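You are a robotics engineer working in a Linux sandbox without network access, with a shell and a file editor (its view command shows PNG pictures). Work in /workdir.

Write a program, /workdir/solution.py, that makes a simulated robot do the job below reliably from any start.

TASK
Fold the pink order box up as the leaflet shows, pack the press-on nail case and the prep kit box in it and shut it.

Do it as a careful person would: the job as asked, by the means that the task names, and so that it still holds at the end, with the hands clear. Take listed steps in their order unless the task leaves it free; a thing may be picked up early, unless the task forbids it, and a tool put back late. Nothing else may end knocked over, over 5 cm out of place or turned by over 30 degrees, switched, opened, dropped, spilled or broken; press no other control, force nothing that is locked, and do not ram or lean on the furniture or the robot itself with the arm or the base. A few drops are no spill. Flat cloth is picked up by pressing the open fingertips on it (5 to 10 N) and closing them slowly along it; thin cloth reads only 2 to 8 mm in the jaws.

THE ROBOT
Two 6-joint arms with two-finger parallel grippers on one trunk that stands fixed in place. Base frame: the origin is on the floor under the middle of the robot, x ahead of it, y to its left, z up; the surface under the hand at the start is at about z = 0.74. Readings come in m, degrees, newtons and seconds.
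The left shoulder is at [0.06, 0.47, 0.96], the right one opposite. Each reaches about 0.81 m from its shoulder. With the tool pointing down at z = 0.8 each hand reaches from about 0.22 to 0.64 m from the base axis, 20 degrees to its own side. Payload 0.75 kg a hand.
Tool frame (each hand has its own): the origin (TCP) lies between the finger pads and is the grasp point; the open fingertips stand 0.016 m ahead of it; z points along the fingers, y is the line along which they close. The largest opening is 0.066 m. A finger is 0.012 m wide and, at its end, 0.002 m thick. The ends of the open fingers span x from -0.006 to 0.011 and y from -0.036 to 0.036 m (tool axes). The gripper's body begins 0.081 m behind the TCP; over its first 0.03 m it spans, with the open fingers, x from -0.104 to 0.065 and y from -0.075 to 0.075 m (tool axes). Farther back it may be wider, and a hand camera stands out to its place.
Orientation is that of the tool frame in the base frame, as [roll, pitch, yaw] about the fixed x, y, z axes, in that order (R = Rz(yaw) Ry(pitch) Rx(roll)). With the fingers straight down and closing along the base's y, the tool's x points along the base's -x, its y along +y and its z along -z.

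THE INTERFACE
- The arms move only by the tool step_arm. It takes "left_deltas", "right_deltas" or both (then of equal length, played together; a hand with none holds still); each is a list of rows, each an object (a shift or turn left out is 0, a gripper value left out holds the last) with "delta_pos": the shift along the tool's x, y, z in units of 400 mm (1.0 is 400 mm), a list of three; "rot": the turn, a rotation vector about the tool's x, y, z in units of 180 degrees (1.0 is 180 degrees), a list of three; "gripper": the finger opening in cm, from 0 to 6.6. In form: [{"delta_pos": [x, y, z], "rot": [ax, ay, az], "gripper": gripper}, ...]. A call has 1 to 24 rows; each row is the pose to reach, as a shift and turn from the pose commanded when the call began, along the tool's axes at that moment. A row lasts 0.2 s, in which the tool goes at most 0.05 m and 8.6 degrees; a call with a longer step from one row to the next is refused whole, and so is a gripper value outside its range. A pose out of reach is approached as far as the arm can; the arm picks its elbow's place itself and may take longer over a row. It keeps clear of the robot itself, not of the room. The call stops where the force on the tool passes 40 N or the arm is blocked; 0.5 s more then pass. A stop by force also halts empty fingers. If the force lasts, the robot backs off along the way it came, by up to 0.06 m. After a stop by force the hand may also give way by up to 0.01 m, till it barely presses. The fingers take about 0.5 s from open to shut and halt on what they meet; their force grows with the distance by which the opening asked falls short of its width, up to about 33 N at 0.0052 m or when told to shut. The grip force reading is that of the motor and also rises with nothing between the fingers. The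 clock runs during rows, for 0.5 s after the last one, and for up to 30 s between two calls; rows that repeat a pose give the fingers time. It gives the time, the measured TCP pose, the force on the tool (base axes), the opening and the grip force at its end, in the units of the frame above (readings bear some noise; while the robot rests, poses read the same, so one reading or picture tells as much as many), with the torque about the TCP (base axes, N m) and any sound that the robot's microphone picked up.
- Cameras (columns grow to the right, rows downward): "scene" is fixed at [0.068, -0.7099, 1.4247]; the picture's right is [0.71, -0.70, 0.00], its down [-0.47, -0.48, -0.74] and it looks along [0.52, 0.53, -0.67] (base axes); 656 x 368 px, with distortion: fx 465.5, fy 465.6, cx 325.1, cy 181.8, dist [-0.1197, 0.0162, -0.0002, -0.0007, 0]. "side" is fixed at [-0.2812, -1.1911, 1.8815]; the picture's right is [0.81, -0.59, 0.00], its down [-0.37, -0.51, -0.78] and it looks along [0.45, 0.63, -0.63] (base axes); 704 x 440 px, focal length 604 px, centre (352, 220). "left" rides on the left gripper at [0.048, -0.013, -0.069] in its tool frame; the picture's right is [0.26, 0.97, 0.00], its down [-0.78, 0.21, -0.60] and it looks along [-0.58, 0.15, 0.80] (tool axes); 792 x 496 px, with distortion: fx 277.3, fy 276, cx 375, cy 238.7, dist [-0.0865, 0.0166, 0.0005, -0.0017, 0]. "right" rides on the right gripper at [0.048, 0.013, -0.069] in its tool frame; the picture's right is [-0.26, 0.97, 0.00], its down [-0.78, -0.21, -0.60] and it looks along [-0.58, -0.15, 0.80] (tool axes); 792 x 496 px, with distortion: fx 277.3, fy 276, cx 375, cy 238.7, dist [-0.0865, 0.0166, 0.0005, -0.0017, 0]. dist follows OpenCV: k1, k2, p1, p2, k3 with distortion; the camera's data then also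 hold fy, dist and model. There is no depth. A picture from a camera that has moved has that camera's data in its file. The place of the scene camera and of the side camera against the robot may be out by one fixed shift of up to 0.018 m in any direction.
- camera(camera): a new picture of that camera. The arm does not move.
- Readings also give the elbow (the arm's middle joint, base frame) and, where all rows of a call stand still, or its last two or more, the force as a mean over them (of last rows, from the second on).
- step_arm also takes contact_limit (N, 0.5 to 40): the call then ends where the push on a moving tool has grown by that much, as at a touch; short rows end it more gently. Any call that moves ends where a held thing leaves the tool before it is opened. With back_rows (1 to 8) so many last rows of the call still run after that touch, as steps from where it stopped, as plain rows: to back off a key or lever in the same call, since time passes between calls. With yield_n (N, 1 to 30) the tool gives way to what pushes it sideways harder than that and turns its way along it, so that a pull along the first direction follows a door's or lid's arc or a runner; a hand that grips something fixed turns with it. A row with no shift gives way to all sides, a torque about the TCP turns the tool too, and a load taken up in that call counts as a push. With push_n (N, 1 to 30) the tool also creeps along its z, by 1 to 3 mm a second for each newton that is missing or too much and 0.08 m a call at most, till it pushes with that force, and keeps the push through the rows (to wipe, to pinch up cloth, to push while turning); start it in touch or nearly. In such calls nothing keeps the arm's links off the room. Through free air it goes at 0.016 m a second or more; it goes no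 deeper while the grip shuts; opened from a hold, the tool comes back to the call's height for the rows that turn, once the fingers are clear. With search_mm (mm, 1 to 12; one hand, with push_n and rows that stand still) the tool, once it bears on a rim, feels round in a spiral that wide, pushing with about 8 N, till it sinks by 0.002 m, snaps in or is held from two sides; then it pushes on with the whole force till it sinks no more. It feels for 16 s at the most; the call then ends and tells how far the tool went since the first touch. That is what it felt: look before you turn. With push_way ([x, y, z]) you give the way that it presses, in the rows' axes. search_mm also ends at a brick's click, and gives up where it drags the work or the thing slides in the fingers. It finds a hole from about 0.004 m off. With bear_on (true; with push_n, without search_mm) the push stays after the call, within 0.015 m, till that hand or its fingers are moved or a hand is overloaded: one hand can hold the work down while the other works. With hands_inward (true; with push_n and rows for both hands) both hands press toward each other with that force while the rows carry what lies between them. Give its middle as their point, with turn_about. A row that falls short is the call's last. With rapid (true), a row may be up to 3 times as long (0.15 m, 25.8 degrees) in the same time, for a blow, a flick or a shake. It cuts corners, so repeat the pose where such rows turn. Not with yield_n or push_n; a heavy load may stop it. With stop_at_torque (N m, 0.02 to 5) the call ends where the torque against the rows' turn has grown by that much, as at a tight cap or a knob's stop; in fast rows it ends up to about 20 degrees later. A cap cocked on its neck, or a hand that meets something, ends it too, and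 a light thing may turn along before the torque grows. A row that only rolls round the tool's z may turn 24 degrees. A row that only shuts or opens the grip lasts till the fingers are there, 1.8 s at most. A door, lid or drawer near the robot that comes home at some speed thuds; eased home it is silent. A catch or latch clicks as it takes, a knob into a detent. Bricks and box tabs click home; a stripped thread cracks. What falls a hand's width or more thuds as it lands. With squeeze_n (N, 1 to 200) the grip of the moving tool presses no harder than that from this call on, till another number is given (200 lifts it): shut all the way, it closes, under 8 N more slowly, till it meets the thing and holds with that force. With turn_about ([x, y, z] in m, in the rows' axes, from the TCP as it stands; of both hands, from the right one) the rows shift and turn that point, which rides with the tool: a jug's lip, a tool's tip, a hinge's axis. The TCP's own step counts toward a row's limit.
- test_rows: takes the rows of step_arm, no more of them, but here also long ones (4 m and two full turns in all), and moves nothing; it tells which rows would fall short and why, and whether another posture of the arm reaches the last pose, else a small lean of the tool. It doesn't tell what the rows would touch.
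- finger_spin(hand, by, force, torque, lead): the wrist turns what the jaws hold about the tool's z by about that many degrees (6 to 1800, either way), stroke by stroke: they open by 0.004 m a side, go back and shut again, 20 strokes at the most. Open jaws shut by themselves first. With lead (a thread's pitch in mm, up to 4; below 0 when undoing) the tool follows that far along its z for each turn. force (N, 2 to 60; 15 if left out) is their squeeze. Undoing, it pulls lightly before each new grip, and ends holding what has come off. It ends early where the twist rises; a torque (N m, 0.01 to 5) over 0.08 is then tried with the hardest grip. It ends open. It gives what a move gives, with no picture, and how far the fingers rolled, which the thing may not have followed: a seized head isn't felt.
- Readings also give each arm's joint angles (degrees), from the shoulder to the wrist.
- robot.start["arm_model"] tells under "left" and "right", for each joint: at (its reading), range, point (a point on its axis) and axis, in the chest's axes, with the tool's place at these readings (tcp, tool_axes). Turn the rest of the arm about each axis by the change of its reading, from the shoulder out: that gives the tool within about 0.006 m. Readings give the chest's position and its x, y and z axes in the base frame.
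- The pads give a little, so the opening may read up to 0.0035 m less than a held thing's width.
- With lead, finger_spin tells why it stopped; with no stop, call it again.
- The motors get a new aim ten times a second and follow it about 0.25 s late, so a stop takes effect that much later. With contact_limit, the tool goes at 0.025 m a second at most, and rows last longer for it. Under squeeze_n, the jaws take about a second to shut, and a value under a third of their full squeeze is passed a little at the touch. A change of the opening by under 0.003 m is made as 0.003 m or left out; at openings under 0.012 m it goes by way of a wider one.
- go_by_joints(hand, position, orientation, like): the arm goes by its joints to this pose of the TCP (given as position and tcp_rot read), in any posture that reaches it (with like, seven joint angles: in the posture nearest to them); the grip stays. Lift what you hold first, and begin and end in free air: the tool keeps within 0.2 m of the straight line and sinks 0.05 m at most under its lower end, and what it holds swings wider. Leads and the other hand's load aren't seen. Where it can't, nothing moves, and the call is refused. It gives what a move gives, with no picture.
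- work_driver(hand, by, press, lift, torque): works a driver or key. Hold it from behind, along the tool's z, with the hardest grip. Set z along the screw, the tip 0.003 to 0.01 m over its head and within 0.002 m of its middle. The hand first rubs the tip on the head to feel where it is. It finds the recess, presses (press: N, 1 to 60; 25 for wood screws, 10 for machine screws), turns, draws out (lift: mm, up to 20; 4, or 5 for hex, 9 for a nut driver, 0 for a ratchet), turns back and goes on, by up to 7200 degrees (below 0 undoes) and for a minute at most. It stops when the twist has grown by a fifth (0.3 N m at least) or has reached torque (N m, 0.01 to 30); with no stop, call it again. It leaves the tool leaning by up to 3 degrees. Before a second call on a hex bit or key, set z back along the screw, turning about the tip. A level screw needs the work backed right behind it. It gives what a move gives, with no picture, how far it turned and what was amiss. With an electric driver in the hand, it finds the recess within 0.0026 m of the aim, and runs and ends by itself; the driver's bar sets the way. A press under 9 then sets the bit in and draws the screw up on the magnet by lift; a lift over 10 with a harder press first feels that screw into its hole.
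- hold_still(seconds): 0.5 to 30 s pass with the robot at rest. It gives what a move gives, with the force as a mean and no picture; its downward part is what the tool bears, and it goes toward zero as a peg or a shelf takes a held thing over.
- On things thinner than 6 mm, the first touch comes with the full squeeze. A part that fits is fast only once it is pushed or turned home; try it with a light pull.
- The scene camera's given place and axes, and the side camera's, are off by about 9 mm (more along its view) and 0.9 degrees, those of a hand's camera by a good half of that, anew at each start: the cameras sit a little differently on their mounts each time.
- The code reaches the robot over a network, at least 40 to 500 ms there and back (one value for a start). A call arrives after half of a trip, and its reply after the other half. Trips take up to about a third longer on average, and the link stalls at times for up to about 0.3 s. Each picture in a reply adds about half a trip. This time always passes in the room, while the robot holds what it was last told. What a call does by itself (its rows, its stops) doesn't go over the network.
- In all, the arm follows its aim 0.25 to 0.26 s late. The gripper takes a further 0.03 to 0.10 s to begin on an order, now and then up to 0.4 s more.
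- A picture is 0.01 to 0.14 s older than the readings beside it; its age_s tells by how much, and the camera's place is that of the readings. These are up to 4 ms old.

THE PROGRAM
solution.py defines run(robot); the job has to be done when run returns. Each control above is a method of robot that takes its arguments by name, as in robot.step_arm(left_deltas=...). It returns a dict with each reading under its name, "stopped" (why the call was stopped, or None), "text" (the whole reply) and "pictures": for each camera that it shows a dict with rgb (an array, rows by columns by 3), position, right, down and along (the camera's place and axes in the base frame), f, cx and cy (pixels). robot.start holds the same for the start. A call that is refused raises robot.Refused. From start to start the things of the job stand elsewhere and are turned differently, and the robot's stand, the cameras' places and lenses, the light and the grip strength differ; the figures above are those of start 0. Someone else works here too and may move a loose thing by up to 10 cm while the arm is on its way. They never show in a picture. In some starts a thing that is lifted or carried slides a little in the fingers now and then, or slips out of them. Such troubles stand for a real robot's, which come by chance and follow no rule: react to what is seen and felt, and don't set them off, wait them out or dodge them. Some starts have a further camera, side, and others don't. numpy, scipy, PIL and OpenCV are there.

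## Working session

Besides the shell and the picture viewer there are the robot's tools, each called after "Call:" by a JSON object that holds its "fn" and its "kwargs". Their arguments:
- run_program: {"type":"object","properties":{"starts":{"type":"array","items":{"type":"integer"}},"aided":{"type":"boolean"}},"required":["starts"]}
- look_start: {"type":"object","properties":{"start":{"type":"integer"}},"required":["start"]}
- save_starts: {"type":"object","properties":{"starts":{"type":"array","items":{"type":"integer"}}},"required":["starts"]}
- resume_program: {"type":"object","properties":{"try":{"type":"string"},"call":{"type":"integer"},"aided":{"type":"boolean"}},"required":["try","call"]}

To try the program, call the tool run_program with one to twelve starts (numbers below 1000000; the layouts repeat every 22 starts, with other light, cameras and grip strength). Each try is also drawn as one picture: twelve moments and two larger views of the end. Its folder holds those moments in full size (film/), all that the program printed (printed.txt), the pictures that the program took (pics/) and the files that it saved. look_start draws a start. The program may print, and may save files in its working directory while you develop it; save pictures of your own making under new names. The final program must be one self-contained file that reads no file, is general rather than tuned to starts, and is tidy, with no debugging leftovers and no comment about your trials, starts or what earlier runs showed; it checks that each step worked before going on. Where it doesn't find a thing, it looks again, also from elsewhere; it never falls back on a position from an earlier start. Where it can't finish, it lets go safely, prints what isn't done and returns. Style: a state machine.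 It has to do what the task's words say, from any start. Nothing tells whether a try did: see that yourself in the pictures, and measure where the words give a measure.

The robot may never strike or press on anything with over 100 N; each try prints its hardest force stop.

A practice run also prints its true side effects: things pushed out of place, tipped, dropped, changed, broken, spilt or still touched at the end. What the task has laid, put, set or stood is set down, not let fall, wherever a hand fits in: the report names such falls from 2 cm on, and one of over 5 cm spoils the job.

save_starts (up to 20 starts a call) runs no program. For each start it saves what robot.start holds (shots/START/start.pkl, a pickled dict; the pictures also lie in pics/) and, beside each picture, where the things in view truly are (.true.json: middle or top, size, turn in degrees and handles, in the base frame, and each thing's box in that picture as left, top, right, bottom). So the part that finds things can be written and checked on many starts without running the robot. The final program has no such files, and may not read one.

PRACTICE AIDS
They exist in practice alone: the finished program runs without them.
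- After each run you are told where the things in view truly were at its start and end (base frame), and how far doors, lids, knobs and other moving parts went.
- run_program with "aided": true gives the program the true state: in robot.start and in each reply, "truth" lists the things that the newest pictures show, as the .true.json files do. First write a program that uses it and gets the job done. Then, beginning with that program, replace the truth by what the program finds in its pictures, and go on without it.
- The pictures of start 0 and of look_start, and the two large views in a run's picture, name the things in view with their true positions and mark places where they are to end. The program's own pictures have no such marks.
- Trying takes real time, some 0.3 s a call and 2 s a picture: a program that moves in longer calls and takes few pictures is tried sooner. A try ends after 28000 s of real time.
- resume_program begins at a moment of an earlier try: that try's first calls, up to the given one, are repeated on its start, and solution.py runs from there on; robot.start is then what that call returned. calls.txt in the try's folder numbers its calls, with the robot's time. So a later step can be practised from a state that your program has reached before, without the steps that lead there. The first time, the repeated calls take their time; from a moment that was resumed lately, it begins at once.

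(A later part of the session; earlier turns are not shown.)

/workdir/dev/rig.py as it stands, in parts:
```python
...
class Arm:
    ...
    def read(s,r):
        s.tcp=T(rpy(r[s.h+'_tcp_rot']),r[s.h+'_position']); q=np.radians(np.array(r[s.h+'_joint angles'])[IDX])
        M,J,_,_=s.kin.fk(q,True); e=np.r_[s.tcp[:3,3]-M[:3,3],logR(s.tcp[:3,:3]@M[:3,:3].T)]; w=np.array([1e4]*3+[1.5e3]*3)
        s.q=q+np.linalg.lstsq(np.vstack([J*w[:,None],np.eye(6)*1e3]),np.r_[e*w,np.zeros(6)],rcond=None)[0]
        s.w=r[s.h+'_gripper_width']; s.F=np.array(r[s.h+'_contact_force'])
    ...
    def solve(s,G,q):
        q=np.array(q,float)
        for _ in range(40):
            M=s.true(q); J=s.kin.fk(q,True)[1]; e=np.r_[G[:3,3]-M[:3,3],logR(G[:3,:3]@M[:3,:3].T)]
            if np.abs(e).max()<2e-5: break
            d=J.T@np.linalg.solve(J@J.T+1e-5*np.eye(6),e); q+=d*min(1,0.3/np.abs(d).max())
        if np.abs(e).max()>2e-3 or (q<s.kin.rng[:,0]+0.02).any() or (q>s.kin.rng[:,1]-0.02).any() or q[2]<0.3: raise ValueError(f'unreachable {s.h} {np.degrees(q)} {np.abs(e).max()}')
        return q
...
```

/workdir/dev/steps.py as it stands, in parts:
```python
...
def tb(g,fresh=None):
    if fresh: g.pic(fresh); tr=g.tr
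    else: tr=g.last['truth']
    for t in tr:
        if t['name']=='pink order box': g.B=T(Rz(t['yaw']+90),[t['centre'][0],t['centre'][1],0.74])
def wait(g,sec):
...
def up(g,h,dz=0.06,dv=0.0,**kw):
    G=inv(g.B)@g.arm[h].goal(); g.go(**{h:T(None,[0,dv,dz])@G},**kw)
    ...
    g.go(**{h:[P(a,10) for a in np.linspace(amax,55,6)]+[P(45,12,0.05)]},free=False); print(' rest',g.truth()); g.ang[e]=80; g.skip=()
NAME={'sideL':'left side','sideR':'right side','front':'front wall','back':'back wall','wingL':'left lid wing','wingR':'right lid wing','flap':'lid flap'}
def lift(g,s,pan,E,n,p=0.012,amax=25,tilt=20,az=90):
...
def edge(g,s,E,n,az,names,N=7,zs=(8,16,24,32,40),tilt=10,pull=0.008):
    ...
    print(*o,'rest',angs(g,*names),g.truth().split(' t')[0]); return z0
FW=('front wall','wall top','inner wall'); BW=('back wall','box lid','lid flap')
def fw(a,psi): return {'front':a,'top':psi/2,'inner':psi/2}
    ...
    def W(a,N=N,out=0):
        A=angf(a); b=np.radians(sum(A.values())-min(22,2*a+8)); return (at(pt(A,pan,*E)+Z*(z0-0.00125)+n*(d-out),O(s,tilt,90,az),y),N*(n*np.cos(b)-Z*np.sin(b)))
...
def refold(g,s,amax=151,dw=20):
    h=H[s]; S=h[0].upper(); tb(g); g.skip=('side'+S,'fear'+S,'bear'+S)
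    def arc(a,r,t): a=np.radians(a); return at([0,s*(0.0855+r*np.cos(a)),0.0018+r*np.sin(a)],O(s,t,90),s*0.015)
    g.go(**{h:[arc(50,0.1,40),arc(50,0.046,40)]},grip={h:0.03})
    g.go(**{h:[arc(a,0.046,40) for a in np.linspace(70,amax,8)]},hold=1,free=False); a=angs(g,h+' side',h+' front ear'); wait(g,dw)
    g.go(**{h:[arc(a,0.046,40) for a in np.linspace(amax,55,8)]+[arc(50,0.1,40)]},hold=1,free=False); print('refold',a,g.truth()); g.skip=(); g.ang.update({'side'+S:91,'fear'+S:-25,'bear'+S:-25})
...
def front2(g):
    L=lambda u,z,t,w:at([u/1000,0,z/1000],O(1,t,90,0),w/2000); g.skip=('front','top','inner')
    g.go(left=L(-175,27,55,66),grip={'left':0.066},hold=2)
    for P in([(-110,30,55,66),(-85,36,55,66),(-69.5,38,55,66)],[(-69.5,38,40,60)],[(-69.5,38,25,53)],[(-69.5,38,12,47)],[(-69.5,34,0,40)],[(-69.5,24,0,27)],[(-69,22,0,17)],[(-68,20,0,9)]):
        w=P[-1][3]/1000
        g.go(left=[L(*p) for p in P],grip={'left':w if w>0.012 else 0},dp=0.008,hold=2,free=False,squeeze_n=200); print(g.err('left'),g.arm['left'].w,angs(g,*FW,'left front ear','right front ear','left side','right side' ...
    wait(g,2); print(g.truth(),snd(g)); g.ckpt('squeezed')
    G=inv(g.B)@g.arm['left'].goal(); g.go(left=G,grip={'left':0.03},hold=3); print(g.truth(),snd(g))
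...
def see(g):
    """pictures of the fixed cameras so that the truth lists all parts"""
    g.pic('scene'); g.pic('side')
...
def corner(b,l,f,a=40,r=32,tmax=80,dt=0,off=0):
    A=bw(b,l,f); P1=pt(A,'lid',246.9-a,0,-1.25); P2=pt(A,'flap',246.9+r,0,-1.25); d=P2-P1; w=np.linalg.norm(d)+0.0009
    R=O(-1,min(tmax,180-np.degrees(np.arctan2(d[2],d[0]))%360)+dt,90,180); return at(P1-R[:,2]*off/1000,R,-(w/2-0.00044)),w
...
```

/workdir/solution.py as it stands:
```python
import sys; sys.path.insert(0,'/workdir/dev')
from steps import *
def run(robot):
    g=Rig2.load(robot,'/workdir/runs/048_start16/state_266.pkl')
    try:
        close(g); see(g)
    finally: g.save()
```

View /workdir/v.png

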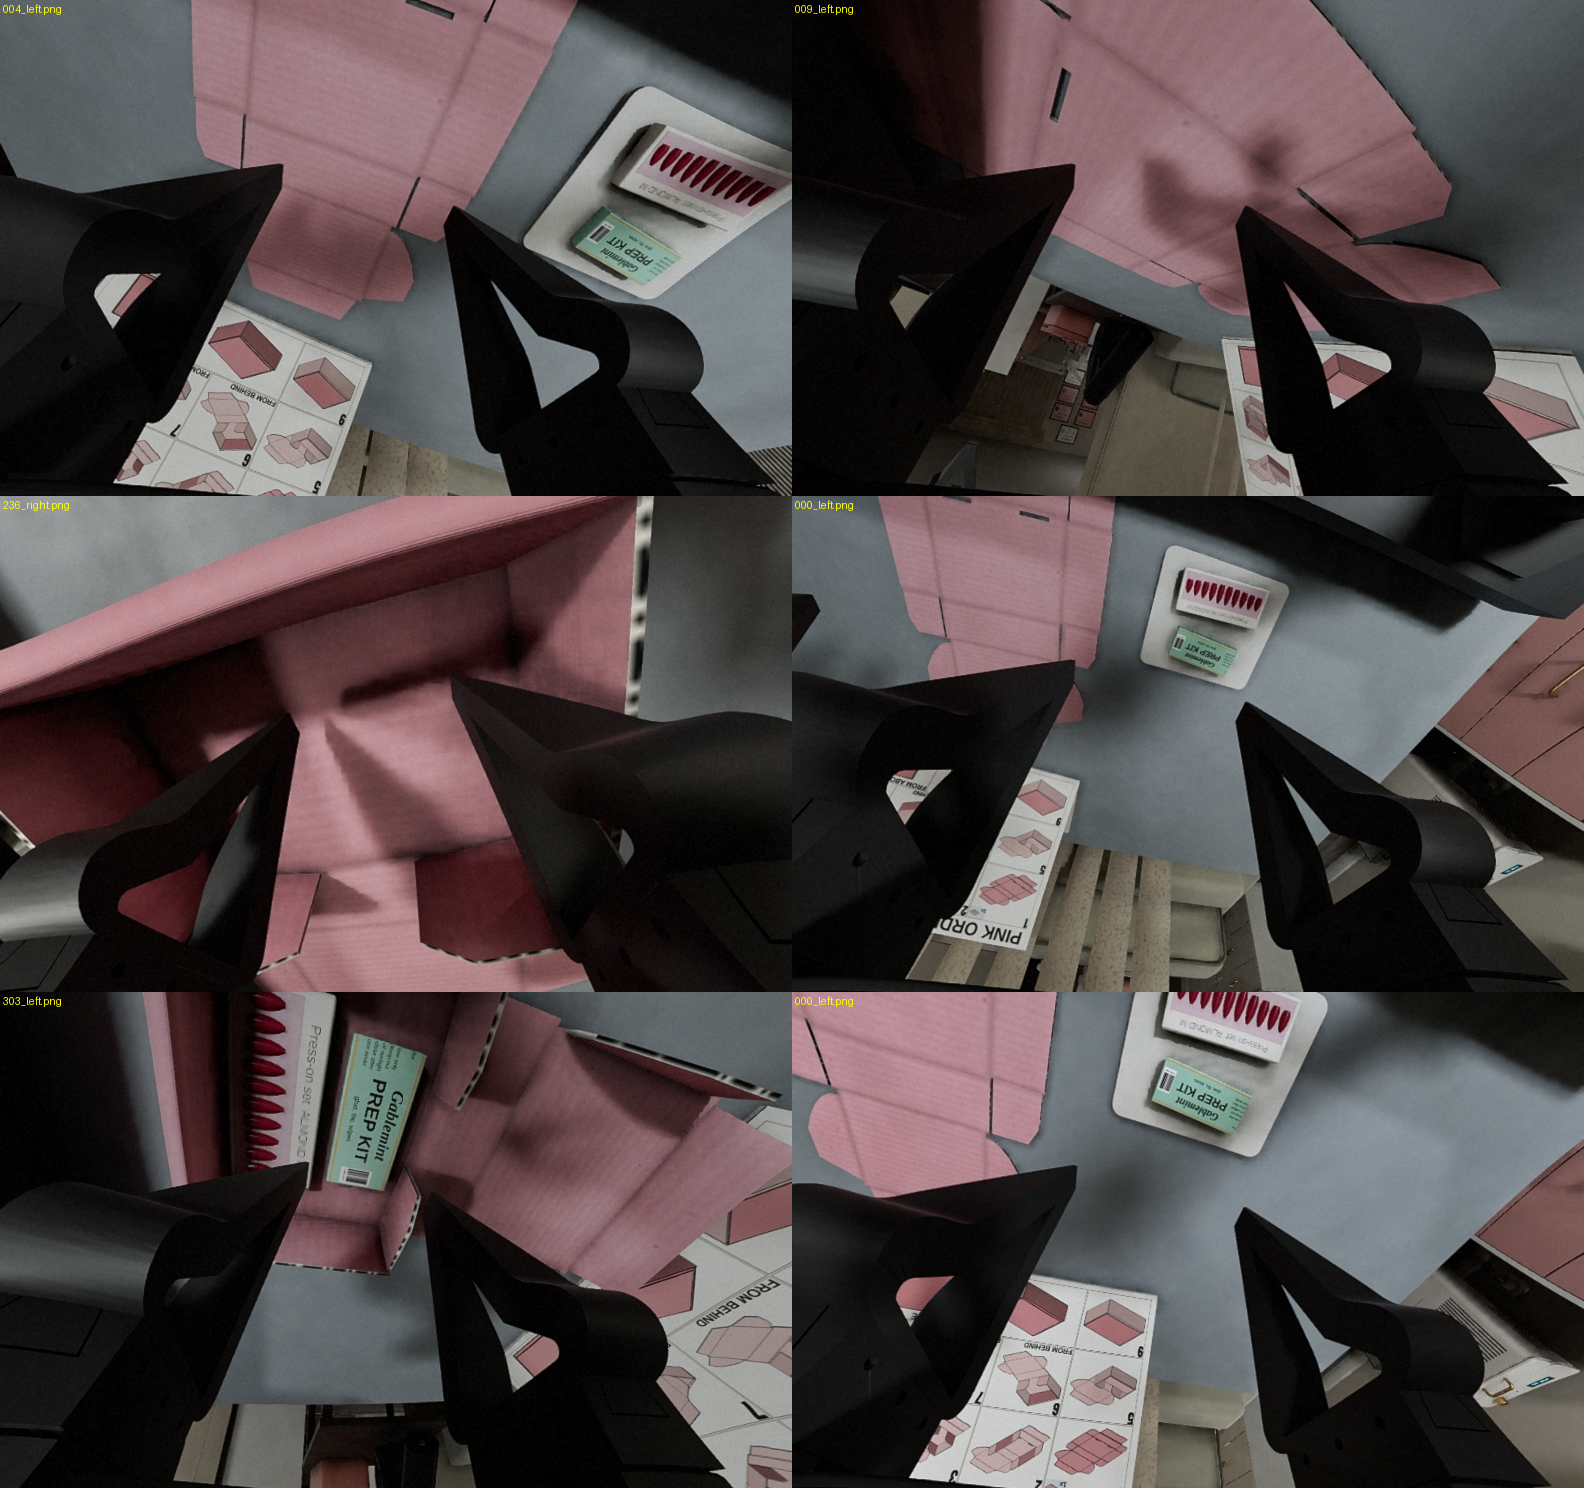

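```bash
mkdir -p /workdir/src; cd /workdir/src; cat > a_model.py <<'EOF'
"""Fold the pink order box, pack the nail case and the prep kit in it, and shut it.

Lengths are in mm, angles in degrees (joint angles in radians), forces in N.
Poses are 4 x 4 matrices. The table frame is the robot's base frame, moved up to the table top.
The box frame lies under the middle of the box's floor: u toward the lid, v to the left, z up.
"""
import copy
import re
from collections import Counter, namedtuple

import cv2
import numpy as np
from scipy.optimize import least_squares
from scipy.spatial.transform import Rotation

LEFT, RIGHT = 1, -1
NAME = {LEFT: "left", RIGHT: "right"}
TABLE_TOP = np.array([0.0, 0.0, 740.0])
X, Y, Z = np.eye(3)


class Setback(Exception):
    """A step did not go as planned; it may be tried again after a new look."""


class GiveUp(Exception):
    """The job cannot be finished."""


# ---------------------------------------------------------------- geometry

def sin(angle):
    return np.sin(np.radians(angle))


def cos(angle):
    return np.cos(np.radians(angle))


def wrap(angle, period=360):
    return (angle + period / 2) % period - period / 2


def unit(vector):
    vector = np.asarray(vector, float)
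    return vector / (np.linalg.norm(vector, axis=-1, keepdims=True) + 1e-12)


def rotation(vector):
    return cv2.Rodrigues(np.array(vector, float))[0]


def rotvec(matrix):
    return Rotation.from_matrix(matrix).as_rotvec()


def about(axis, angle):
    return rotation(axis * np.radians(angle))


def pose(turn=np.eye(3), place=(0, 0, 0)):
    result = np.eye(4)
    result[:3, :3], result[:3, 3] = turn, place
    return result


def shift(x=0.0, y=0.0, z=0.0):
    return pose(place=(x, y, z))


def flat_pose(x, y, yaw):
    return pose(about(Z, yaw), (x, y, 0))


def yaw_of(frame):
    return np.degrees(np.arctan2(frame[1, 0], frame[0, 0]))


def pivot(turn, centre):
    return pose(turn, centre - turn @ centre)


def inverse(frame):
    return pose(frame[:3, :3].T, -frame[:3, :3].T @ frame[:3, 3])


def apply(frame, points):
    return np.asarray(points, float) @ frame[:3, :3].T + frame[:3, 3]


def between(first, last, part):
    turn = first[:3, :3] @ rotation(rotvec(first[:3, :3].T @ last[:3, :3]) * part)
    return pose(turn, first[:3, 3] + (last - first)[:3, 3] * part)


def offset(first, last):
    """Shift and rotation vector that lead from one pose to another."""
    return np.r_[(last - first)[:3, 3], rotvec(last[:3, :3] @ first[:3, :3].T)]


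def apart(first, last):
    change = offset(first, last)
    return np.linalg.norm(change[:3]), np.degrees(np.linalg.norm(change[3:]))


# ---------------------------------------------------------------- the card

HALF_CARD = 1.25
Panel = namedtuple("Panel", "parent hinge cuts corners")


def die_cut():
    """The panels of the flat blank. A hinge runs so that a turn about it folds the panel in."""
    def mirror(line):
        return [(u, -v) for u, v in line]

    def across(parent, u, half, cuts=(), corners=()):
        way = np.sign(u)
        return Panel(parent, [(u, way * half), (u, -way * half)],
                     list(cuts) + [mirror(cut) for cut in cuts], list(corners) + mirror(corners))

    panels = {
        "floor": Panel(None, [], [], [(u, v) for u in (-66.7, 66.7) for v in (-86.5, 86.5)]),
        "front wall": across("floor", -66.7, 86.5, [[(-66.7, 89), (-123.6, 89)]]),
        "wall top": across("front wall", -123.6, 84.5, corners=[(-130.3, 84.3)]),
        "inner wall": across("wall top", -130.3, 84.3, [[(-130.3, 84.3), (-186, 82), (-186, 65)],
                                                        [(-189, 64), (-189, 33)], [(-186, 32), (-186, 0)]]),
        "back wall": across("floor", 66.7, 86.5, [[(66.7, 87.5), (123.7, 87.5)]]),
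        "lid": across("back wall", 123.7, 82, corners=[(246.9, 82)]),
        "flap": across("lid", 246.9, 76, [[(246.9, 76), (294.5, 66), (294.5, 0)]]),
    }
    ear = [(63.3, 142.3), (104, 142.3), (122.7, 132.8), (122.7, 90.5), (63.3, 90.5)]
    wing = [(134, 94), (140, 102), (158, 117.5), (184, 131), (222, 131), (238, 83)]
    left = {
        "side": ("floor", [(-63.3, 86.5), (63.3, 86.5)], [(-63.3, 144), (63.3, 144)]),
        "front ear": ("side", [(-63.3, 90.5), (-63.3, 142.3)], [(-u, v) for u, v in ear]),
        "back ear": ("side", [(63.3, 142.3), (63.3, 90.5)], ear),
        "wing": ("lid", [(131.5, 82), (238, 82)], wing),
    }
    for name, (parent, hinge, cut) in left.items():
        prefix = parent == "side"
        panels["left " + name] = Panel("left " * prefix + parent, hinge, [cut], [])
        panels["right " + name] = Panel("right " * prefix + parent, mirror(hinge)[::-1], [mirror(cut)], [])
    return panels


PANELS = die_cut()
HINGES = [name for name in PANELS if name != "floor"]


def on_card(points):
    """Points of the flat blank, in the card's middle plane."""
    return np.c_[np.array(points, float), np.full(len(points), HALF_CARD)]


HINGE_LINES = {name: on_card(PANELS[name].hinge) for name in HINGES}


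def panel_frames(angles):
    """For each panel, the motion from its place in the flat blank to its folded place."""
    frames = {"floor": np.eye(4)}
    for name in HINGES:
        frames[name] = frames[PANELS[name].parent]
        if angles.get(name):
            start, end = HINGE_LINES[name]
            frames[name] = frames[name] @ pivot(about(unit(end - start), angles[name]), start)
    return frames


def card_point(angles, panel, u, v, inward=0.0):
    """Where a point of the flat blank lies in the box frame once the hinges stand at these angles."""
    return apply(panel_frames(angles)[panel], (u, v, HALF_CARD + inward))


class Box:
    """What is known of the box: its place in the table frame and the angle of each hinge."""

    def __init__(self, place):
        self.place = place
        self.angles = dict.fromkeys(HINGES, 0.0)
        self.doubt = dict.fromkeys(HINGES, 0.0)

    def changed(self, angles=(), place=None):
        other = copy.deepcopy(self)
        other.angles.update(angles)
        other.place = self.place if place is None else place
        return other

    def frames(self):
        return self.place @ np.array([frame for frame in map(panel_frames(self.angles).get, PANELS)])
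EOF
cat > b_vision.py <<'EOF'


# ---------------------------------------------------------------- pictures

class View:
    """A picture, the pose of its camera in the table frame and how far that pose may be out."""

    def __init__(self, picture, slack=(9.0, 1.0)):
        self.focal = np.array([picture["f"], picture.get("fy", picture["f"])])
        self.centre = np.array([picture["cx"], picture["cy"]])
        self.distortion = picture.get("dist", np.zeros(5))
        axes = np.column_stack([picture["right"], picture["down"], picture["along"]])
        self.camera = pose(Rotation.from_matrix(axes).as_matrix(), np.array(picture["position"]) * 1000 - TABLE_TOP)
        self.slack = slack
        self.colour = cv2.GaussianBlur(np.asarray(picture["rgb"], np.float32), (0, 0), 0.6)
        self.light = self.colour.mean(2)
        self.red = self.colour[..., 0] - self.colour[..., 1]
        self.pink = self.red / (3 * self.light + 20)

    def moved(self, camera):
        other = copy.copy(self)
        other.camera = camera
        return other

    def project(self, points):
        """Pixels of the points, and which of them lie in the picture."""
        local = apply(inverse(self.camera), points)
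        x, y = np.moveaxis(local[..., :2] / np.maximum(local[..., 2:], 1e-3), -1, 0)
        k1, k2, p1, p2, k3 = self.distortion
        r2 = np.minimum(x * x + y * y, 4)
        gain = 1 + r2 * (k1 + r2 * (k2 + r2 * k3))
        pixels = np.stack([x * gain + 2 * p1 * x * y + p2 * (r2 + 2 * x * x),
                           y * gain + 2 * p2 * x * y + p1 * (r2 + 2 * y * y)], -1) * self.focal + self.centre
        inside = (pixels > 4).all(-1) & (pixels < np.array(self.light.shape[::-1]) - 5).all(-1)
        return pixels, inside & (r2 < 4) & (local[..., 2] > 15)

    def slopes(self, points, normals):
        """How far each point's pixel moves along its normal for a mm along each axis."""
        pixels = self.project(points[:, None] + np.vstack([np.zeros(3), np.eye(3) * 0.1]))[0]
        return np.einsum("pak,pk->pa", pixels[:, 1:] - pixels[:, :1], normals) / 0.1

    @staticmethod
    def sample(image, pixels):
        pixels = np.clip(pixels, -9, 9999).astype(np.float32)
        return cv2.remap(image, pixels, None, cv2.INTER_LINEAR, borderMode=cv2.BORDER_REPLICATE)

    def plan(self, image, grid, height=0.0):
        """The image as seen from straight above on a level plane; zero where it shows nothing."""
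        pixels, inside = self.project(grid.points(height))
        return (self.sample(image, pixels).T * inside.T).T


class Grid:
    """A raster on the table: columns along x, rows along y."""

    def __init__(self, centre, reach, cell):
        self.cell = cell
        self.middle = int(reach / cell)
        self.corner = np.array(centre[:2], float) - self.middle * cell
        self.shape = (2 * self.middle + 1,) * 2

    def points(self, height):
        rows, columns = np.indices(self.shape)
        return np.dstack([self.corner[0] + columns * self.cell, self.corner[1] + rows * self.cell,
                          np.full(self.shape, height)])

    def paint(self, canvas, polygon, value):
        cells = np.round((polygon[:, :2] - self.corner) / self.cell * 16).astype(np.int32)
        cv2.fillConvexPoly(canvas, cells, value, shift=4)

    def slide(self, evidence, pattern, reach):
        """Match of the pattern with the evidence for every shift up to reach."""
        margin = int(reach / self.cell)
        padded = cv2.copyMakeBorder(evidence, *[margin] * 4, cv2.BORDER_CONSTANT, value=0)
        return cv2.matchTemplate(padded, pattern, cv2.TM_CCORR)

    def peak(self, match):
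        """The best match and its shift."""
        _, best, _, cell = cv2.minMaxLoc(match)
        return best, (np.array(cell) - len(match) // 2) * self.cell


def summit(scores, steps):
    """Height and place, finer than a step, of the highest score in each row."""
    rows = np.arange(len(scores))
    best = np.clip(scores.argmax(1), 1, scores.shape[1] - 2)
    before, top, after = (scores[rows, best + k] for k in (-1, 0, 1))
    fine = np.clip((before - after) / np.minimum(before - 2 * top + after, -1e-6), -1, 1)
    return top, steps[best] + fine * (steps[1] - steps[0]) / 2


def camera_mount(view, mount, opening):
    """The hand camera's pose in the tool frame, corrected by where it sees the fingertips."""
    points, ways, signs = [], [], []
    for side in (1, -1):
        near, far, outer = (np.array([x, side * (opening / 2 + y), 16])
                            for x, y in ((8.3, -0.44), (-1.35, -0.44), (8.3, 1.8)))
        for start, way, parts, sign in ((near, far - near, (0.2, 0.8), side),
                                        (outer, np.array([0.207, 0.415 * side, -1]), (2, 22), -side),
                                        (far, np.array([-0.35, 0.094 * side, -1]), (2, 22), side)):
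            points += [start + way * part for part in np.linspace(*parts, 8)]
            ways += [way] * 8
            signs += [sign] * 8
    points = np.array(points)
    view = view.moved(mount)
    along = unit(view.project(points + 0.01 * np.array(ways))[0] - view.project(points)[0])
    normals = along[:, ::-1] * [-1, 1] * np.array(signs)[:, None]

    shifts = np.stack(np.meshgrid(*[np.arange(-10, 10.1, 0.8)] * 3), -1).reshape(-1, 3)
    pixels = view.project(points - shifts[:, None])[0]
    brightness = np.log(view.light + 15)
    contrast = view.sample(brightness, pixels + 2 * normals) - view.sample(brightness, pixels - 2 * normals)
    mount = shift(*shifts[np.clip(contrast, -0.2, 0.7).mean(1).argmax()]) @ mount
    steps = np.arange(-5, 5.01, 0.25)
    for _ in range(4):
        view = view.moved(mount)
        profile = view.sample(view.light, view.project(points)[0][:, None] + normals[:, None] * steps[:, None])
        height, miss = summit(profile[:, 8:] - profile[:, :-8], steps[4:-4])
        slopes = -view.slopes(points, normals)
        weighted = slopes.T * (height > 15) / (1 + (miss / 0.8) ** 2)
        mount = shift(*np.linalg.solve(weighted @ slopes + 0.01 * np.eye(3), weighted @ miss)) @ mount
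    return mount, (height > 15).mean()


# ---------------------------------------------------------------- seeing the box

class Outline:
    """Points along the card's cut edges and folds, and the panels as screens that hide them."""

    def __init__(self):
        names = list(PANELS)
        self.polygons, rows = [], []
        self.borders = np.tile([0.0, 0.0, -1.0], (len(names), 8, 1))
        self.moves = np.zeros((len(names), len(HINGES)), bool)
        for index, (name, panel) in enumerate(PANELS.items()):
            corners = np.array(panel.hinge + panel.corners + sum(panel.cuts, []), np.float32)
            hull = cv2.convexHull(corners)[:, 0].astype(float)
            middle = hull.mean(0)
            self.polygons.append(on_card(hull))
            for k, (start, end) in enumerate(zip(hull, np.roll(hull, 1, 0))):
                out = self.outward(start, end, middle)
                self.borders[index, k] = *out, -out @ start
            lines = [(pair, index) for cut in panel.cuts for pair in zip(cut, cut[1:])]
            if panel.parent:
                parent = names.index(panel.parent)
                self.moves[index] = self.moves[parent]
                self.moves[index, index - 1] = True
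                lines.append((panel.hinge, parent))
            for line, neighbour in lines:
                start, end = np.array(line, float)
                length = np.linalg.norm(end - start)
                for distance in np.linspace(3, length - 3, int(length / 6) + 1) if length > 12 else ():
                    rows.append((start + (end - start) * distance / length,
                                 self.outward(start, end, middle), index, neighbour))
        places, outs, self.panel, self.neighbour = map(np.array, zip(*rows))
        self.points, self.outs = on_card(places), np.c_[outs, np.zeros(len(outs))]
        self.fold = self.panel != self.neighbour
        self.fluted = ~self.fold & (np.abs(self.outs[:, 1]) > 0.3)     # these edges show the pale core

    @staticmethod
    def outward(start, end, middle):
        normal = unit((end - start)[::-1] * [1, -1])
        return normal * np.sign(normal @ (start - middle))

    def hidden(self, frames, eye, points, chosen):
        turns, places = frames[:, :3, :3], frames[:, None, :3, 3]
        ends, start = (points - places) @ turns, (eye - places) @ turns
        part = (HALF_CARD - start[..., 2]) / (ends[..., 2] - start[..., 2] + 1e-9)
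        hits = start + (ends - start) * part[..., None]
        hits[..., 2] = 1
        within = (hits @ self.borders.transpose(0, 2, 1)).max(2) < 0
        return (within & (part > 0) & ((1 - part) * np.linalg.norm(points - eye, axis=1) > 2 + self.fold[chosen])).any(0)

    def trace(self, view, frames, steps, chosen):
        """Score, at these steps across each visible edge point, how much the picture looks like that edge."""
        turns = frames[self.panel[chosen], :3, :3]
        points = np.einsum("pij,pj->pi", turns, self.points[chosen]) + frames[self.panel[chosen], :3, 3]
        eye = view.camera[:3, 3]
        pixels, inside = view.project(points)
        seen = inside & ~self.hidden(frames, eye, points, chosen)
        chosen, turns, points, pixels = chosen[seen], turns[seen], points[seen], pixels[seen]
        if not len(chosen):
            return chosen, points, pixels, pixels, np.zeros((0, len(steps)))
        outs, faces = np.einsum("pij,pj->pi", turns, self.outs[chosen]), turns[:, :, 2]
        along = unit(view.project(points + np.cross(faces, outs))[0] - pixels)
        normals = along[:, ::-1] * [-1, 1]
        slopes = view.slopes(points, normals)
        sign = np.where((slopes * outs).sum(1) < 0, -1, 1)[:, None]
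        normals, slopes = normals * sign, slopes * sign

        fold, fluted = self.fold[chosen], self.fluted[chosen]
        others = np.einsum("pij,pj->pi", frames[self.neighbour[chosen], :3, :3], self.outs[chosen])
        facing = np.sign(((eye - points) * faces).sum(1))
        crease = fold & ((others * outs).sum(1) > cos(15)) & (facing > 0)
        rim = ~fold | ((slopes * others).sum(1) < 0)
        surface = HALF_CARD * facing * (slopes * faces).sum(1)
        start = np.select([crease | fluted, fold], [surface, HALF_CARD * np.linalg.norm(slopes, axis=1)], np.abs(surface))

        def across(image, distance, origin=start):
            return view.sample(image, pixels[:, None] + normals[:, None] * (origin[:, None] + steps + distance)[..., None])

        inner, outer = across(view.pink, -3), across(view.pink, 4)
        drop = (across(view.red, -1) - across(view.red, 1)) * (inner > 0.07) * (outer < 0.05) * (across(view.light, 4) > 32)
        flanks = np.minimum(inner, outer)
        core = 250 * (flanks - across(view.pink, 0, 0 * start)) * (flanks > 0.07)
        groove = 3 * ((across(view.light, -3) + across(view.light, 3)) / 2 - across(view.light, 0)) * (flanks > 0.07)
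        scores = np.maximum.reduce([drop * rim[:, None], core * fluted[:, None], groove * crease[:, None]])
        keep = rim | crease
        return chosen[keep], points[keep], pixels[keep], normals[keep], scores[keep]


OUTLINE = Outline()
EVERY_POINT = np.arange(len(OUTLINE.points))
Fit = namedtuple("Fit", "box views support certainty")


def locate_box(views, box, reach, turn):
    """Shift and turn the box on the table to where its silhouette covers the most pink."""
    grid = Grid(box.place[:3, 3], 340 + reach, 4.0)
    plans = [view.plan((np.clip((view.pink - 0.055) / 0.02, -1, 1) * (view.light > 25)).astype(np.float32), grid)
             for view in views]
    best = (-np.inf, box)
    for yaw in np.arange(-turn, turn + 1, 3):
        turned = box.changed(place=box.place @ flat_pose(0, 0, yaw))
        polygons = [apply(frame, polygon) for frame, polygon in zip(turned.frames(), OUTLINE.polygons)]
        match = 0
        for view, plan in zip(views, plans):
            eye, pattern = view.camera[:3, 3], np.zeros(grid.shape, np.float32)
            for polygon in polygons:
                grid.paint(pattern, eye + (polygon - eye) * eye[2] / np.maximum(eye[2] - polygon[:, 2:], 20), 1)
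            match = match + grid.slide(plan, pattern, reach)
        score, move = grid.peak(match)
        if score > best[0]:
            best = (score, turned.changed(place=shift(*move) @ turned.place))
    return best[1]


def support(views, box, chosen=EVERY_POINT, blur=1.5):
    """How many of the chosen edge points the pictures bear out."""
    frames, steps = box.frames(), np.linspace(-blur, blur, 5)
    scores = [OUTLINE.trace(view, frames, steps, chosen)[4] for view in views]
    return sum(np.clip((score.max(1) - 5) / 15, 0, 1).sum() for score in scores)


def search_hinge(views, box, name, span):
    """Try one hinge at all angles within the span."""
    chosen = EVERY_POINT[OUTLINE.moves[OUTLINE.panel, HINGES.index(name)]]
    angles = np.arange(span[0], span[1] + 1, 2.5)
    scores = [support(views, box.changed({name: angle}), chosen, 2.0) - 0.03 * abs(angle - box.angles[name])
              for angle in angles]
    return box.changed({name: angles[np.argmax(scores)]})


def refine_box(views, box, reaches, place_slack=(15, 5), hinge_slack=4.0, lifted=False):
    """Fit the box's pose and hinges, and small corrections of the cameras, to the edges nearby."""
    def spread(millimetres, degrees):
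        return [millimetres] * 3 + [np.radians(degrees)] * 3

    slack = np.array(spread(*place_slack) + [np.radians(hinge_slack)] * len(HINGES)
                     + sum((spread(*view.slack) for view in views), []))
    if not lifted:
        slack[2:5] = 0.2, 0.001, 0.001
    total, first_camera = np.zeros(len(slack)), 6 + len(HINGES)
    for reach in reaches:
        frames, steps = box.frames(), np.arange(-reach, reach + 0.01, 0.5)
        lines = np.array([apply(frame, HINGE_LINES[name]) for frame, name in zip(frames[1:], HINGES)])
        axes = unit(lines[:, 1] - lines[:, 0])
        slopes, misses = [], []
        for index, view in enumerate(views):
            chosen, points, _, normals, scores = OUTLINE.trace(view, frames, steps, EVERY_POINT)
            height, miss = summit(scores, steps)
            good = (height > 9) & ((reach <= 12) | ~OUTLINE.fold[chosen])
            chosen, points, slope = chosen[good], points[good], view.slopes(points, normals)[good]
            rows = np.zeros((len(points), len(slack)))
            rows[:, :6] = np.c_[slope, np.cross(points - box.place[:3, 3], slope)]
            rows[:, 6:first_camera] = (np.einsum("phk,pk->ph", np.cross(axes, points[:, None] - lines[:, 0]), slope)
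                                       * OUTLINE.moves[OUTLINE.panel[chosen]])
            rows[:, first_camera + 6 * index:][:, :6] = -np.c_[slope, np.cross(points - view.camera[:3, 3], slope)]
            slopes.append(rows)
            misses.append(miss[good])
        slopes, misses, step = np.vstack(slopes), np.concatenate(misses), np.zeros(len(slack))
        noise = max(reach / 3, 1.5)
        for scale in (4, 2, 1, 1):
            weighted = slopes.T / (1 + ((misses - slopes @ step) / (scale * noise / 2)) ** 2) / noise ** 2
            certainty = weighted @ slopes + np.diag(slack ** -2)
            step = np.linalg.solve(certainty, weighted @ misses - total / slack ** 2)
        total += step

        def corrected(frame, change):
            return pose(rotation(change[3:6]) @ frame[:3, :3], frame[:3, 3] + change[:3])

        turned = {name: box.angles[name] + np.degrees(change) for name, change in zip(HINGES, step[6:])}
        box = box.changed(turned, corrected(box.place, step))
        views = [view.moved(corrected(view.camera, step[first_camera + 6 * index:])) for index, view in enumerate(views)]
    box.doubt = dict(zip(HINGES, np.degrees(np.sqrt(np.diag(np.linalg.inv(certainty))[6:]))))
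    return Fit(box, views, support(views, box), weighted @ slopes)
EOF
cd /workdir; cat > dev/build.py <<'EOF'
import sys,glob
def source(dev=False):
    fs=sorted(glob.glob('/workdir/src/[a-y]_*.py'))+(['/workdir/src/z_dev.py'] if dev else [])
    return ''.join(open(f).read() for f in fs)
def load():
    import types; m=types.ModuleType('sol'); sys.modules['sol']=m; open('/tmp/sol.py','w').write(source()); exec(compile(source(),'/tmp/sol.py','exec'),m.__dict__); return m
if __name__=='__main__': open('/workdir/solution.py','w').write(source())
EOF
cat > dev/vis.py <<'EOF'
import sys; sys.path.insert(0,'/workdir/dev')
import build,pickle,time,glob,json
build.load()
from sol import *
np.set_printoptions(precision=1,suppress=True,linewidth=200)
TN={'back wall':'back wall','front wall':'front wall','wall top':'wall top','inner wall':'inner wall','lid':'lid','lid flap':'flap'}
for s in('left','right'):
    for k in('side','front ear','back ear'): TN[f'{s} {k}']=f'{s} {k}'
    TN[f'{s} lid wing']=f'{s} wing'
def true_box(tr,old=None):
    b=old.changed() if old else Box(np.eye(4))
    for t in tr:
        if t['name']=='pink order box': b.place=flat_pose(t['centre'][0]*1000,t['centre'][1]*1000,t['yaw']+90)
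        elif 'now' in t and t['name'][15:] in TN: b.angles[TN[t['name'][15:]]]=t['now']
    return b
def overlay(view,box,sc=1):
    im=np.clip(view.colour,0,255).astype(np.uint8).copy(); st=np.arange(-4,4.01,.5)
    if sc!=1: im=cv2.resize(im,None,fx=sc,fy=sc,interpolation=cv2.INTER_CUBIC)
    ch,P,px,n,s=OUTLINE.trace(view,box.frames(),st,EVERY_POINT)
    if len(ch):
        h,m=summit(s,st)
        for p,hh,mm in zip(px,h,m): cv2.circle(im,tuple(np.round(((p+.5)*sc-.5)*16).astype(int).tolist()),16,(0,255,0) if hh>9 and abs(mm)<1.5 else (255,255,0) if hh>9 else (0,80,255),-1,cv2.LINE_AA,4)
    return im
def show(ims,cols=2,sc=1.0):
    h=max(i.shape[0] for i in ims);w=max(i.shape[1] for i in ims); W=np.zeros((h*((len(ims)+cols-1)//cols),w*cols,3),np.uint8)
    for k,i in enumerate(ims): W[k//cols*h:,k%cols*w:][:i.shape[0],:i.shape[1]]=i
    cv2.imwrite('/workdir/v.png',cv2.resize(W,None,fx=sc,fy=sc,interpolation=cv2.INTER_AREA)[...,::-1])
def mm(M): M=M.copy(); M[:3,3]=M[:3,3]*1000-TABLE_TOP; return M
def short(n): return ''.join(w[0] for w in n.split())
EOF
cat > dev/t1.py <<'EOF'
from vis import *
ims=[]
base={'left side':90,'right side':90,'left front ear':90,'right front ear':90,'left back ear':85,'right back ear':85,'front wall':90,'wall top':80,'inner wall':100}
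for run in('048','037','038','006'):
    for k,r,d in [e for e in pickle.load(open(f'/workdir/runs/{run}_start16/log.pkl','rb')) if e[0]=='pic' and e[2]['cam'] in('left','right') and e[2].get('M') is not None][:2]:
        v=View(r['pictures'][d['cam']],(1.0,0.3)); v.camera=mm(d['M']); b0=Box(mm(d['B']))
        if run!='006': b0.angles.update(base)
        if run=='048': b0.angles.update({'back wall':12,'flap':54,'left wing':92,'right wing':94})
        tb=true_box(r['truth'],b0); t=time.time()
        b=locate_box([v],tb.changed(place=tb.place@flat_pose(20,-15,5)),60,9); t1=time.time()-t
        f=refine_box([v],b,(12,8,5,4,3))
        print(run,'loc',(inverse(tb.place)@b.place)[:2,3],round(wrap(yaw_of(b.place)-yaw_of(tb.place)),1),'fit',(inverse(tb.place)@f.box.place)[:2,3],round(wrap(yaw_of(f.box.place)-yaw_of(tb.place)),1),round(f.support),round(t1,2),round(time.time()-t,2),' '.join(f'{short(n)}{f.box.angles[n]-tb.angles[n]:.0f}' for n in HINGES if f.box.doubt[n]<2.5))
        ims.append(overlay(f.views[0],f.box))
show(ims[:6])
EOF
cd dev; python3 t1.py
```

```text
048 loc [-4. 13.] -1.0 fit [ 1.2 -0.1] -0.6 85 0.06 0.1 fw1 bw-0 l-1 rs1 lbe-0 lw-2 rw1
048 loc [20.  9.] -1.0 fit [21.2  2.5] -0.0 53 0.04 0.09 bw-3 l1 rs-1 lbe-4 rbe-3 lw0
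037 loc [-16.   9.] -1.0 fit [-13.3   2.1] 0.5 50 0.03 0.08 bw-0 l3 ls1 rs-1
037 loc [-16.  21.] -1.0 fit [-12.9  18.2] 0.1 26 0.04 0.08 bw-2 l5 ls0 rs-4 rbe-1 lw1
038 loc [32. 13.] -4.0 fit [28.4 18.3] -4.0 1 0.04 0.07 
006 loc [-15.8  -9.7] -1.0 fit [-5.6 -4.9] -2.0 283 0.03 0.08 bw-1 l-0 f1 ls-1 rs1 lbe0 rbe-2 lw-1 rw1
006 loc [0.6 1.7] -1.0 fit [0.5 0.1] 0.0 245 0.03 0.09 fw1 bw0 l-1 f1 ls2 rs0 rfe-2 lbe1 rbe0 lw1 rw0
```

```bash
cd /workdir; ls; ls src dev; wc -l src/* dev/*.py; cat src/a_model.py
```

```text
dev
pics
runs
shots
solution.py
src
start0
v.png
v2.png
dev:
__pycache__
an1.py
an2.py
an3.py
an4.py
blank.py
build.py
cam.py
dry.py
fing.py
g2.py
geo.py
geo_fit.py
lib.py
mont.py
o1.py
o10.py
o11.py
o2.py
o3.py
o4.py
o5.py
o6.py
o7.py
o8.py
o9.py
p1.py
rig.py
s1.py
s2.py
steps.py
t1.py
true_poses.npy
vis.py

src:
a_model.py
b_vision.py
   190 src/a_model.py
   296 src/b_vision.py
    14 dev/an1.py
    16 dev/an2.py
    11 dev/an3.py
    17 dev/an4.py
    48 dev/blank.py
     7 dev/build.py
    18 dev/cam.py
    24 dev/dry.py
    31 dev/fing.py
    17 dev/g2.py
    89 dev/geo.py
    30 dev/geo_fit.py
    89 dev/lib.py
    13 dev/mont.py
    11 dev/o1.py
    18 dev/o10.py
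    19 dev/o11.py
    21 dev/o2.py
    22 dev/o3.py
    23 dev/o4.py
    17 dev/o5.py
    12 dev/o6.py
    28 dev/o7.py
    11 dev/o8.py
    23 dev/o9.py
    18 dev/p1.py
   134 dev/rig.py
    22 dev/s1.py
    29 dev/s2.py
   530 dev/steps.py
    14 dev/t1.py
    29 dev/vis.py
  1891 total
"""Fold the pink order box, pack the nail case and the prep kit in it, and shut it.

Lengths are in mm, angles in degrees (joint angles in radians), forces in N.
Poses are 4 x 4 matrices. The table frame is the robot's base frame, moved up to the table top.
The box frame lies under the middle of the box's floor: u toward the lid, v to the left, z up.
"""
import copy
import re
from collections import Counter, namedtuple

import cv2
import numpy as np
from scipy.optimize import least_squares
from scipy.spatial.transform import Rotation

LEFT, RIGHT = 1, -1
NAME = {LEFT: "left", RIGHT: "right"}
TABLE_TOP = np.array([0.0, 0.0, 740.0])
X, Y, Z = np.eye(3)


class Setback(Exception):
    """A step did not go as planned; it may be tried again after a new look."""


class GiveUp(Exception):
    """The job cannot be finished."""


# ---------------------------------------------------------------- geometry

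def sin(angle):
    return np.sin(np.radians(angle))


def cos(angle):
    return np.cos(np.radians(angle))


def wrap(angle, period=360):
    return (angle + period / 2) % period - period / 2


def unit(vector):
    vector = np.asarray(vector, float)
    return vector / (np.linalg.norm(vector, axis=-1, keepdims=True) + 1e-12)


def rotation(vector):
    return cv2.Rodrigues(np.array(vector, float))[0]


def rotvec(matrix):
    return Rotation.from_matrix(matrix).as_rotvec()


def about(axis, angle):
    return rotation(axis * np.radians(angle))


def pose(turn=np.eye(3), place=(0, 0, 0)):
    result = np.eye(4)
    result[:3, :3], result[:3, 3] = turn, place
    return result


def shift(x=0.0, y=0.0, z=0.0):
    return pose(place=(x, y, z))


def flat_pose(x, y, yaw):
    return pose(about(Z, yaw), (x, y, 0))


def yaw_of(frame):
    return np.degrees(np.arctan2(frame[1, 0], frame[0, 0]))


def pivot(turn, centre):
    return pose(turn, centre - turn @ centre)


def inverse(frame):
    return pose(frame[:3, :3].T, -frame[:3, :3].T @ frame[:3, 3])


def apply(frame, points):
    return np.asarray(points, float) @ frame[:3, :3].T + frame[:3, 3]


def between(first, last, part):
    turn = first[:3, :3] @ rotation(rotvec(first[:3, :3].T @ last[:3, :3]) * part)
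    return pose(turn, first[:3, 3] + (last - first)[:3, 3] * part)


def offset(first, last):
    """Shift and rotation vector that lead from one pose to another."""
    return np.r_[(last - first)[:3, 3], rotvec(last[:3, :3] @ first[:3, :3].T)]


def apart(first, last):
    change = offset(first, last)
    return np.linalg.norm(change[:3]), np.degrees(np.linalg.norm(change[3:]))


# ---------------------------------------------------------------- the card

HALF_CARD = 1.25
Panel = namedtuple("Panel", "parent hinge cuts corners")


def die_cut():
    """The panels of the flat blank. A hinge runs so that a turn about it folds the panel in."""
    def mirror(line):
        return [(u, -v) for u, v in line]

    def across(parent, u, half, cuts=(), corners=()):
        way = np.sign(u)
        return Panel(parent, [(u, way * half), (u, -way * half)],
                     list(cuts) + [mirror(cut) for cut in cuts], list(corners) + mirror(corners))

    panels = {
        "floor": Panel(None, [], [], [(u, v) for u in (-66.7, 66.7) for v in (-86.5, 86.5)]),
        "front wall": across("floor", -66.7, 86.5, [[(-66.7, 89), (-123.6, 89)]]),
        "wall top": across("front wall", -123.6, 84.5, corners=[(-130.3, 84.3)]),
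        "inner wall": across("wall top", -130.3, 84.3, [[(-130.3, 84.3), (-186, 82), (-186, 65)],
                                                        [(-189, 64), (-189, 33)], [(-186, 32), (-186, 0)]]),
        "back wall": across("floor", 66.7, 86.5, [[(66.7, 87.5), (123.7, 87.5)]]),
        "lid": across("back wall", 123.7, 82, corners=[(246.9, 82)]),
        "flap": across("lid", 246.9, 76, [[(246.9, 76), (294.5, 66), (294.5, 0)]]),
    }
    ear = [(63.3, 142.3), (104, 142.3), (122.7, 132.8), (122.7, 90.5), (63.3, 90.5)]
    wing = [(134, 94), (140, 102), (158, 117.5), (184, 131), (222, 131), (238, 83)]
    left = {
        "side": ("floor", [(-63.3, 86.5), (63.3, 86.5)], [(-63.3, 144), (63.3, 144)]),
        "front ear": ("side", [(-63.3, 90.5), (-63.3, 142.3)], [(-u, v) for u, v in ear]),
        "back ear": ("side", [(63.3, 142.3), (63.3, 90.5)], ear),
        "wing": ("lid", [(131.5, 82), (238, 82)], wing),
    }
    for name, (parent, hinge, cut) in left.items():
        prefix = parent == "side"
        panels["left " + name] = Panel("left " * prefix + parent, hinge, [cut], [])
        panels["right " + name] = Panel("right " * prefix + parent, mirror(hinge)[::-1], [mirror(cut)], [])
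    return panels


PANELS = die_cut()
HINGES = [name for name in PANELS if name != "floor"]


def on_card(points):
    """Points of the flat blank, in the card's middle plane."""
    return np.c_[np.array(points, float), np.full(len(points), HALF_CARD)]


HINGE_LINES = {name: on_card(PANELS[name].hinge) for name in HINGES}


def panel_frames(angles):
    """For each panel, the motion from its place in the flat blank to its folded place."""
    frames = {"floor": np.eye(4)}
    for name in HINGES:
        frames[name] = frames[PANELS[name].parent]
        if angles.get(name):
            start, end = HINGE_LINES[name]
            frames[name] = frames[name] @ pivot(about(unit(end - start), angles[name]), start)
    return frames


def card_point(angles, panel, u, v, inward=0.0):
    """Where a point of the flat blank lies in the box frame once the hinges stand at these angles."""
    return apply(panel_frames(angles)[panel], (u, v, HALF_CARD + inward))


class Box:
    """What is known of the box: its place in the table frame and the angle of each hinge."""

    def __init__(self, place):
        self.place = place
        self.angles = dict.fromkeys(HINGES, 0.0)
        self.doubt = dict.fromkeys(HINGES, 0.0)

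    def changed(self, angles=(), place=None):
        other = copy.deepcopy(self)
        other.angles.update(angles)
        other.place = self.place if place is None else place
        return other

    def frames(self):
        return self.place @ np.array([frame for frame in map(panel_frames(self.angles).get, PANELS)])
```

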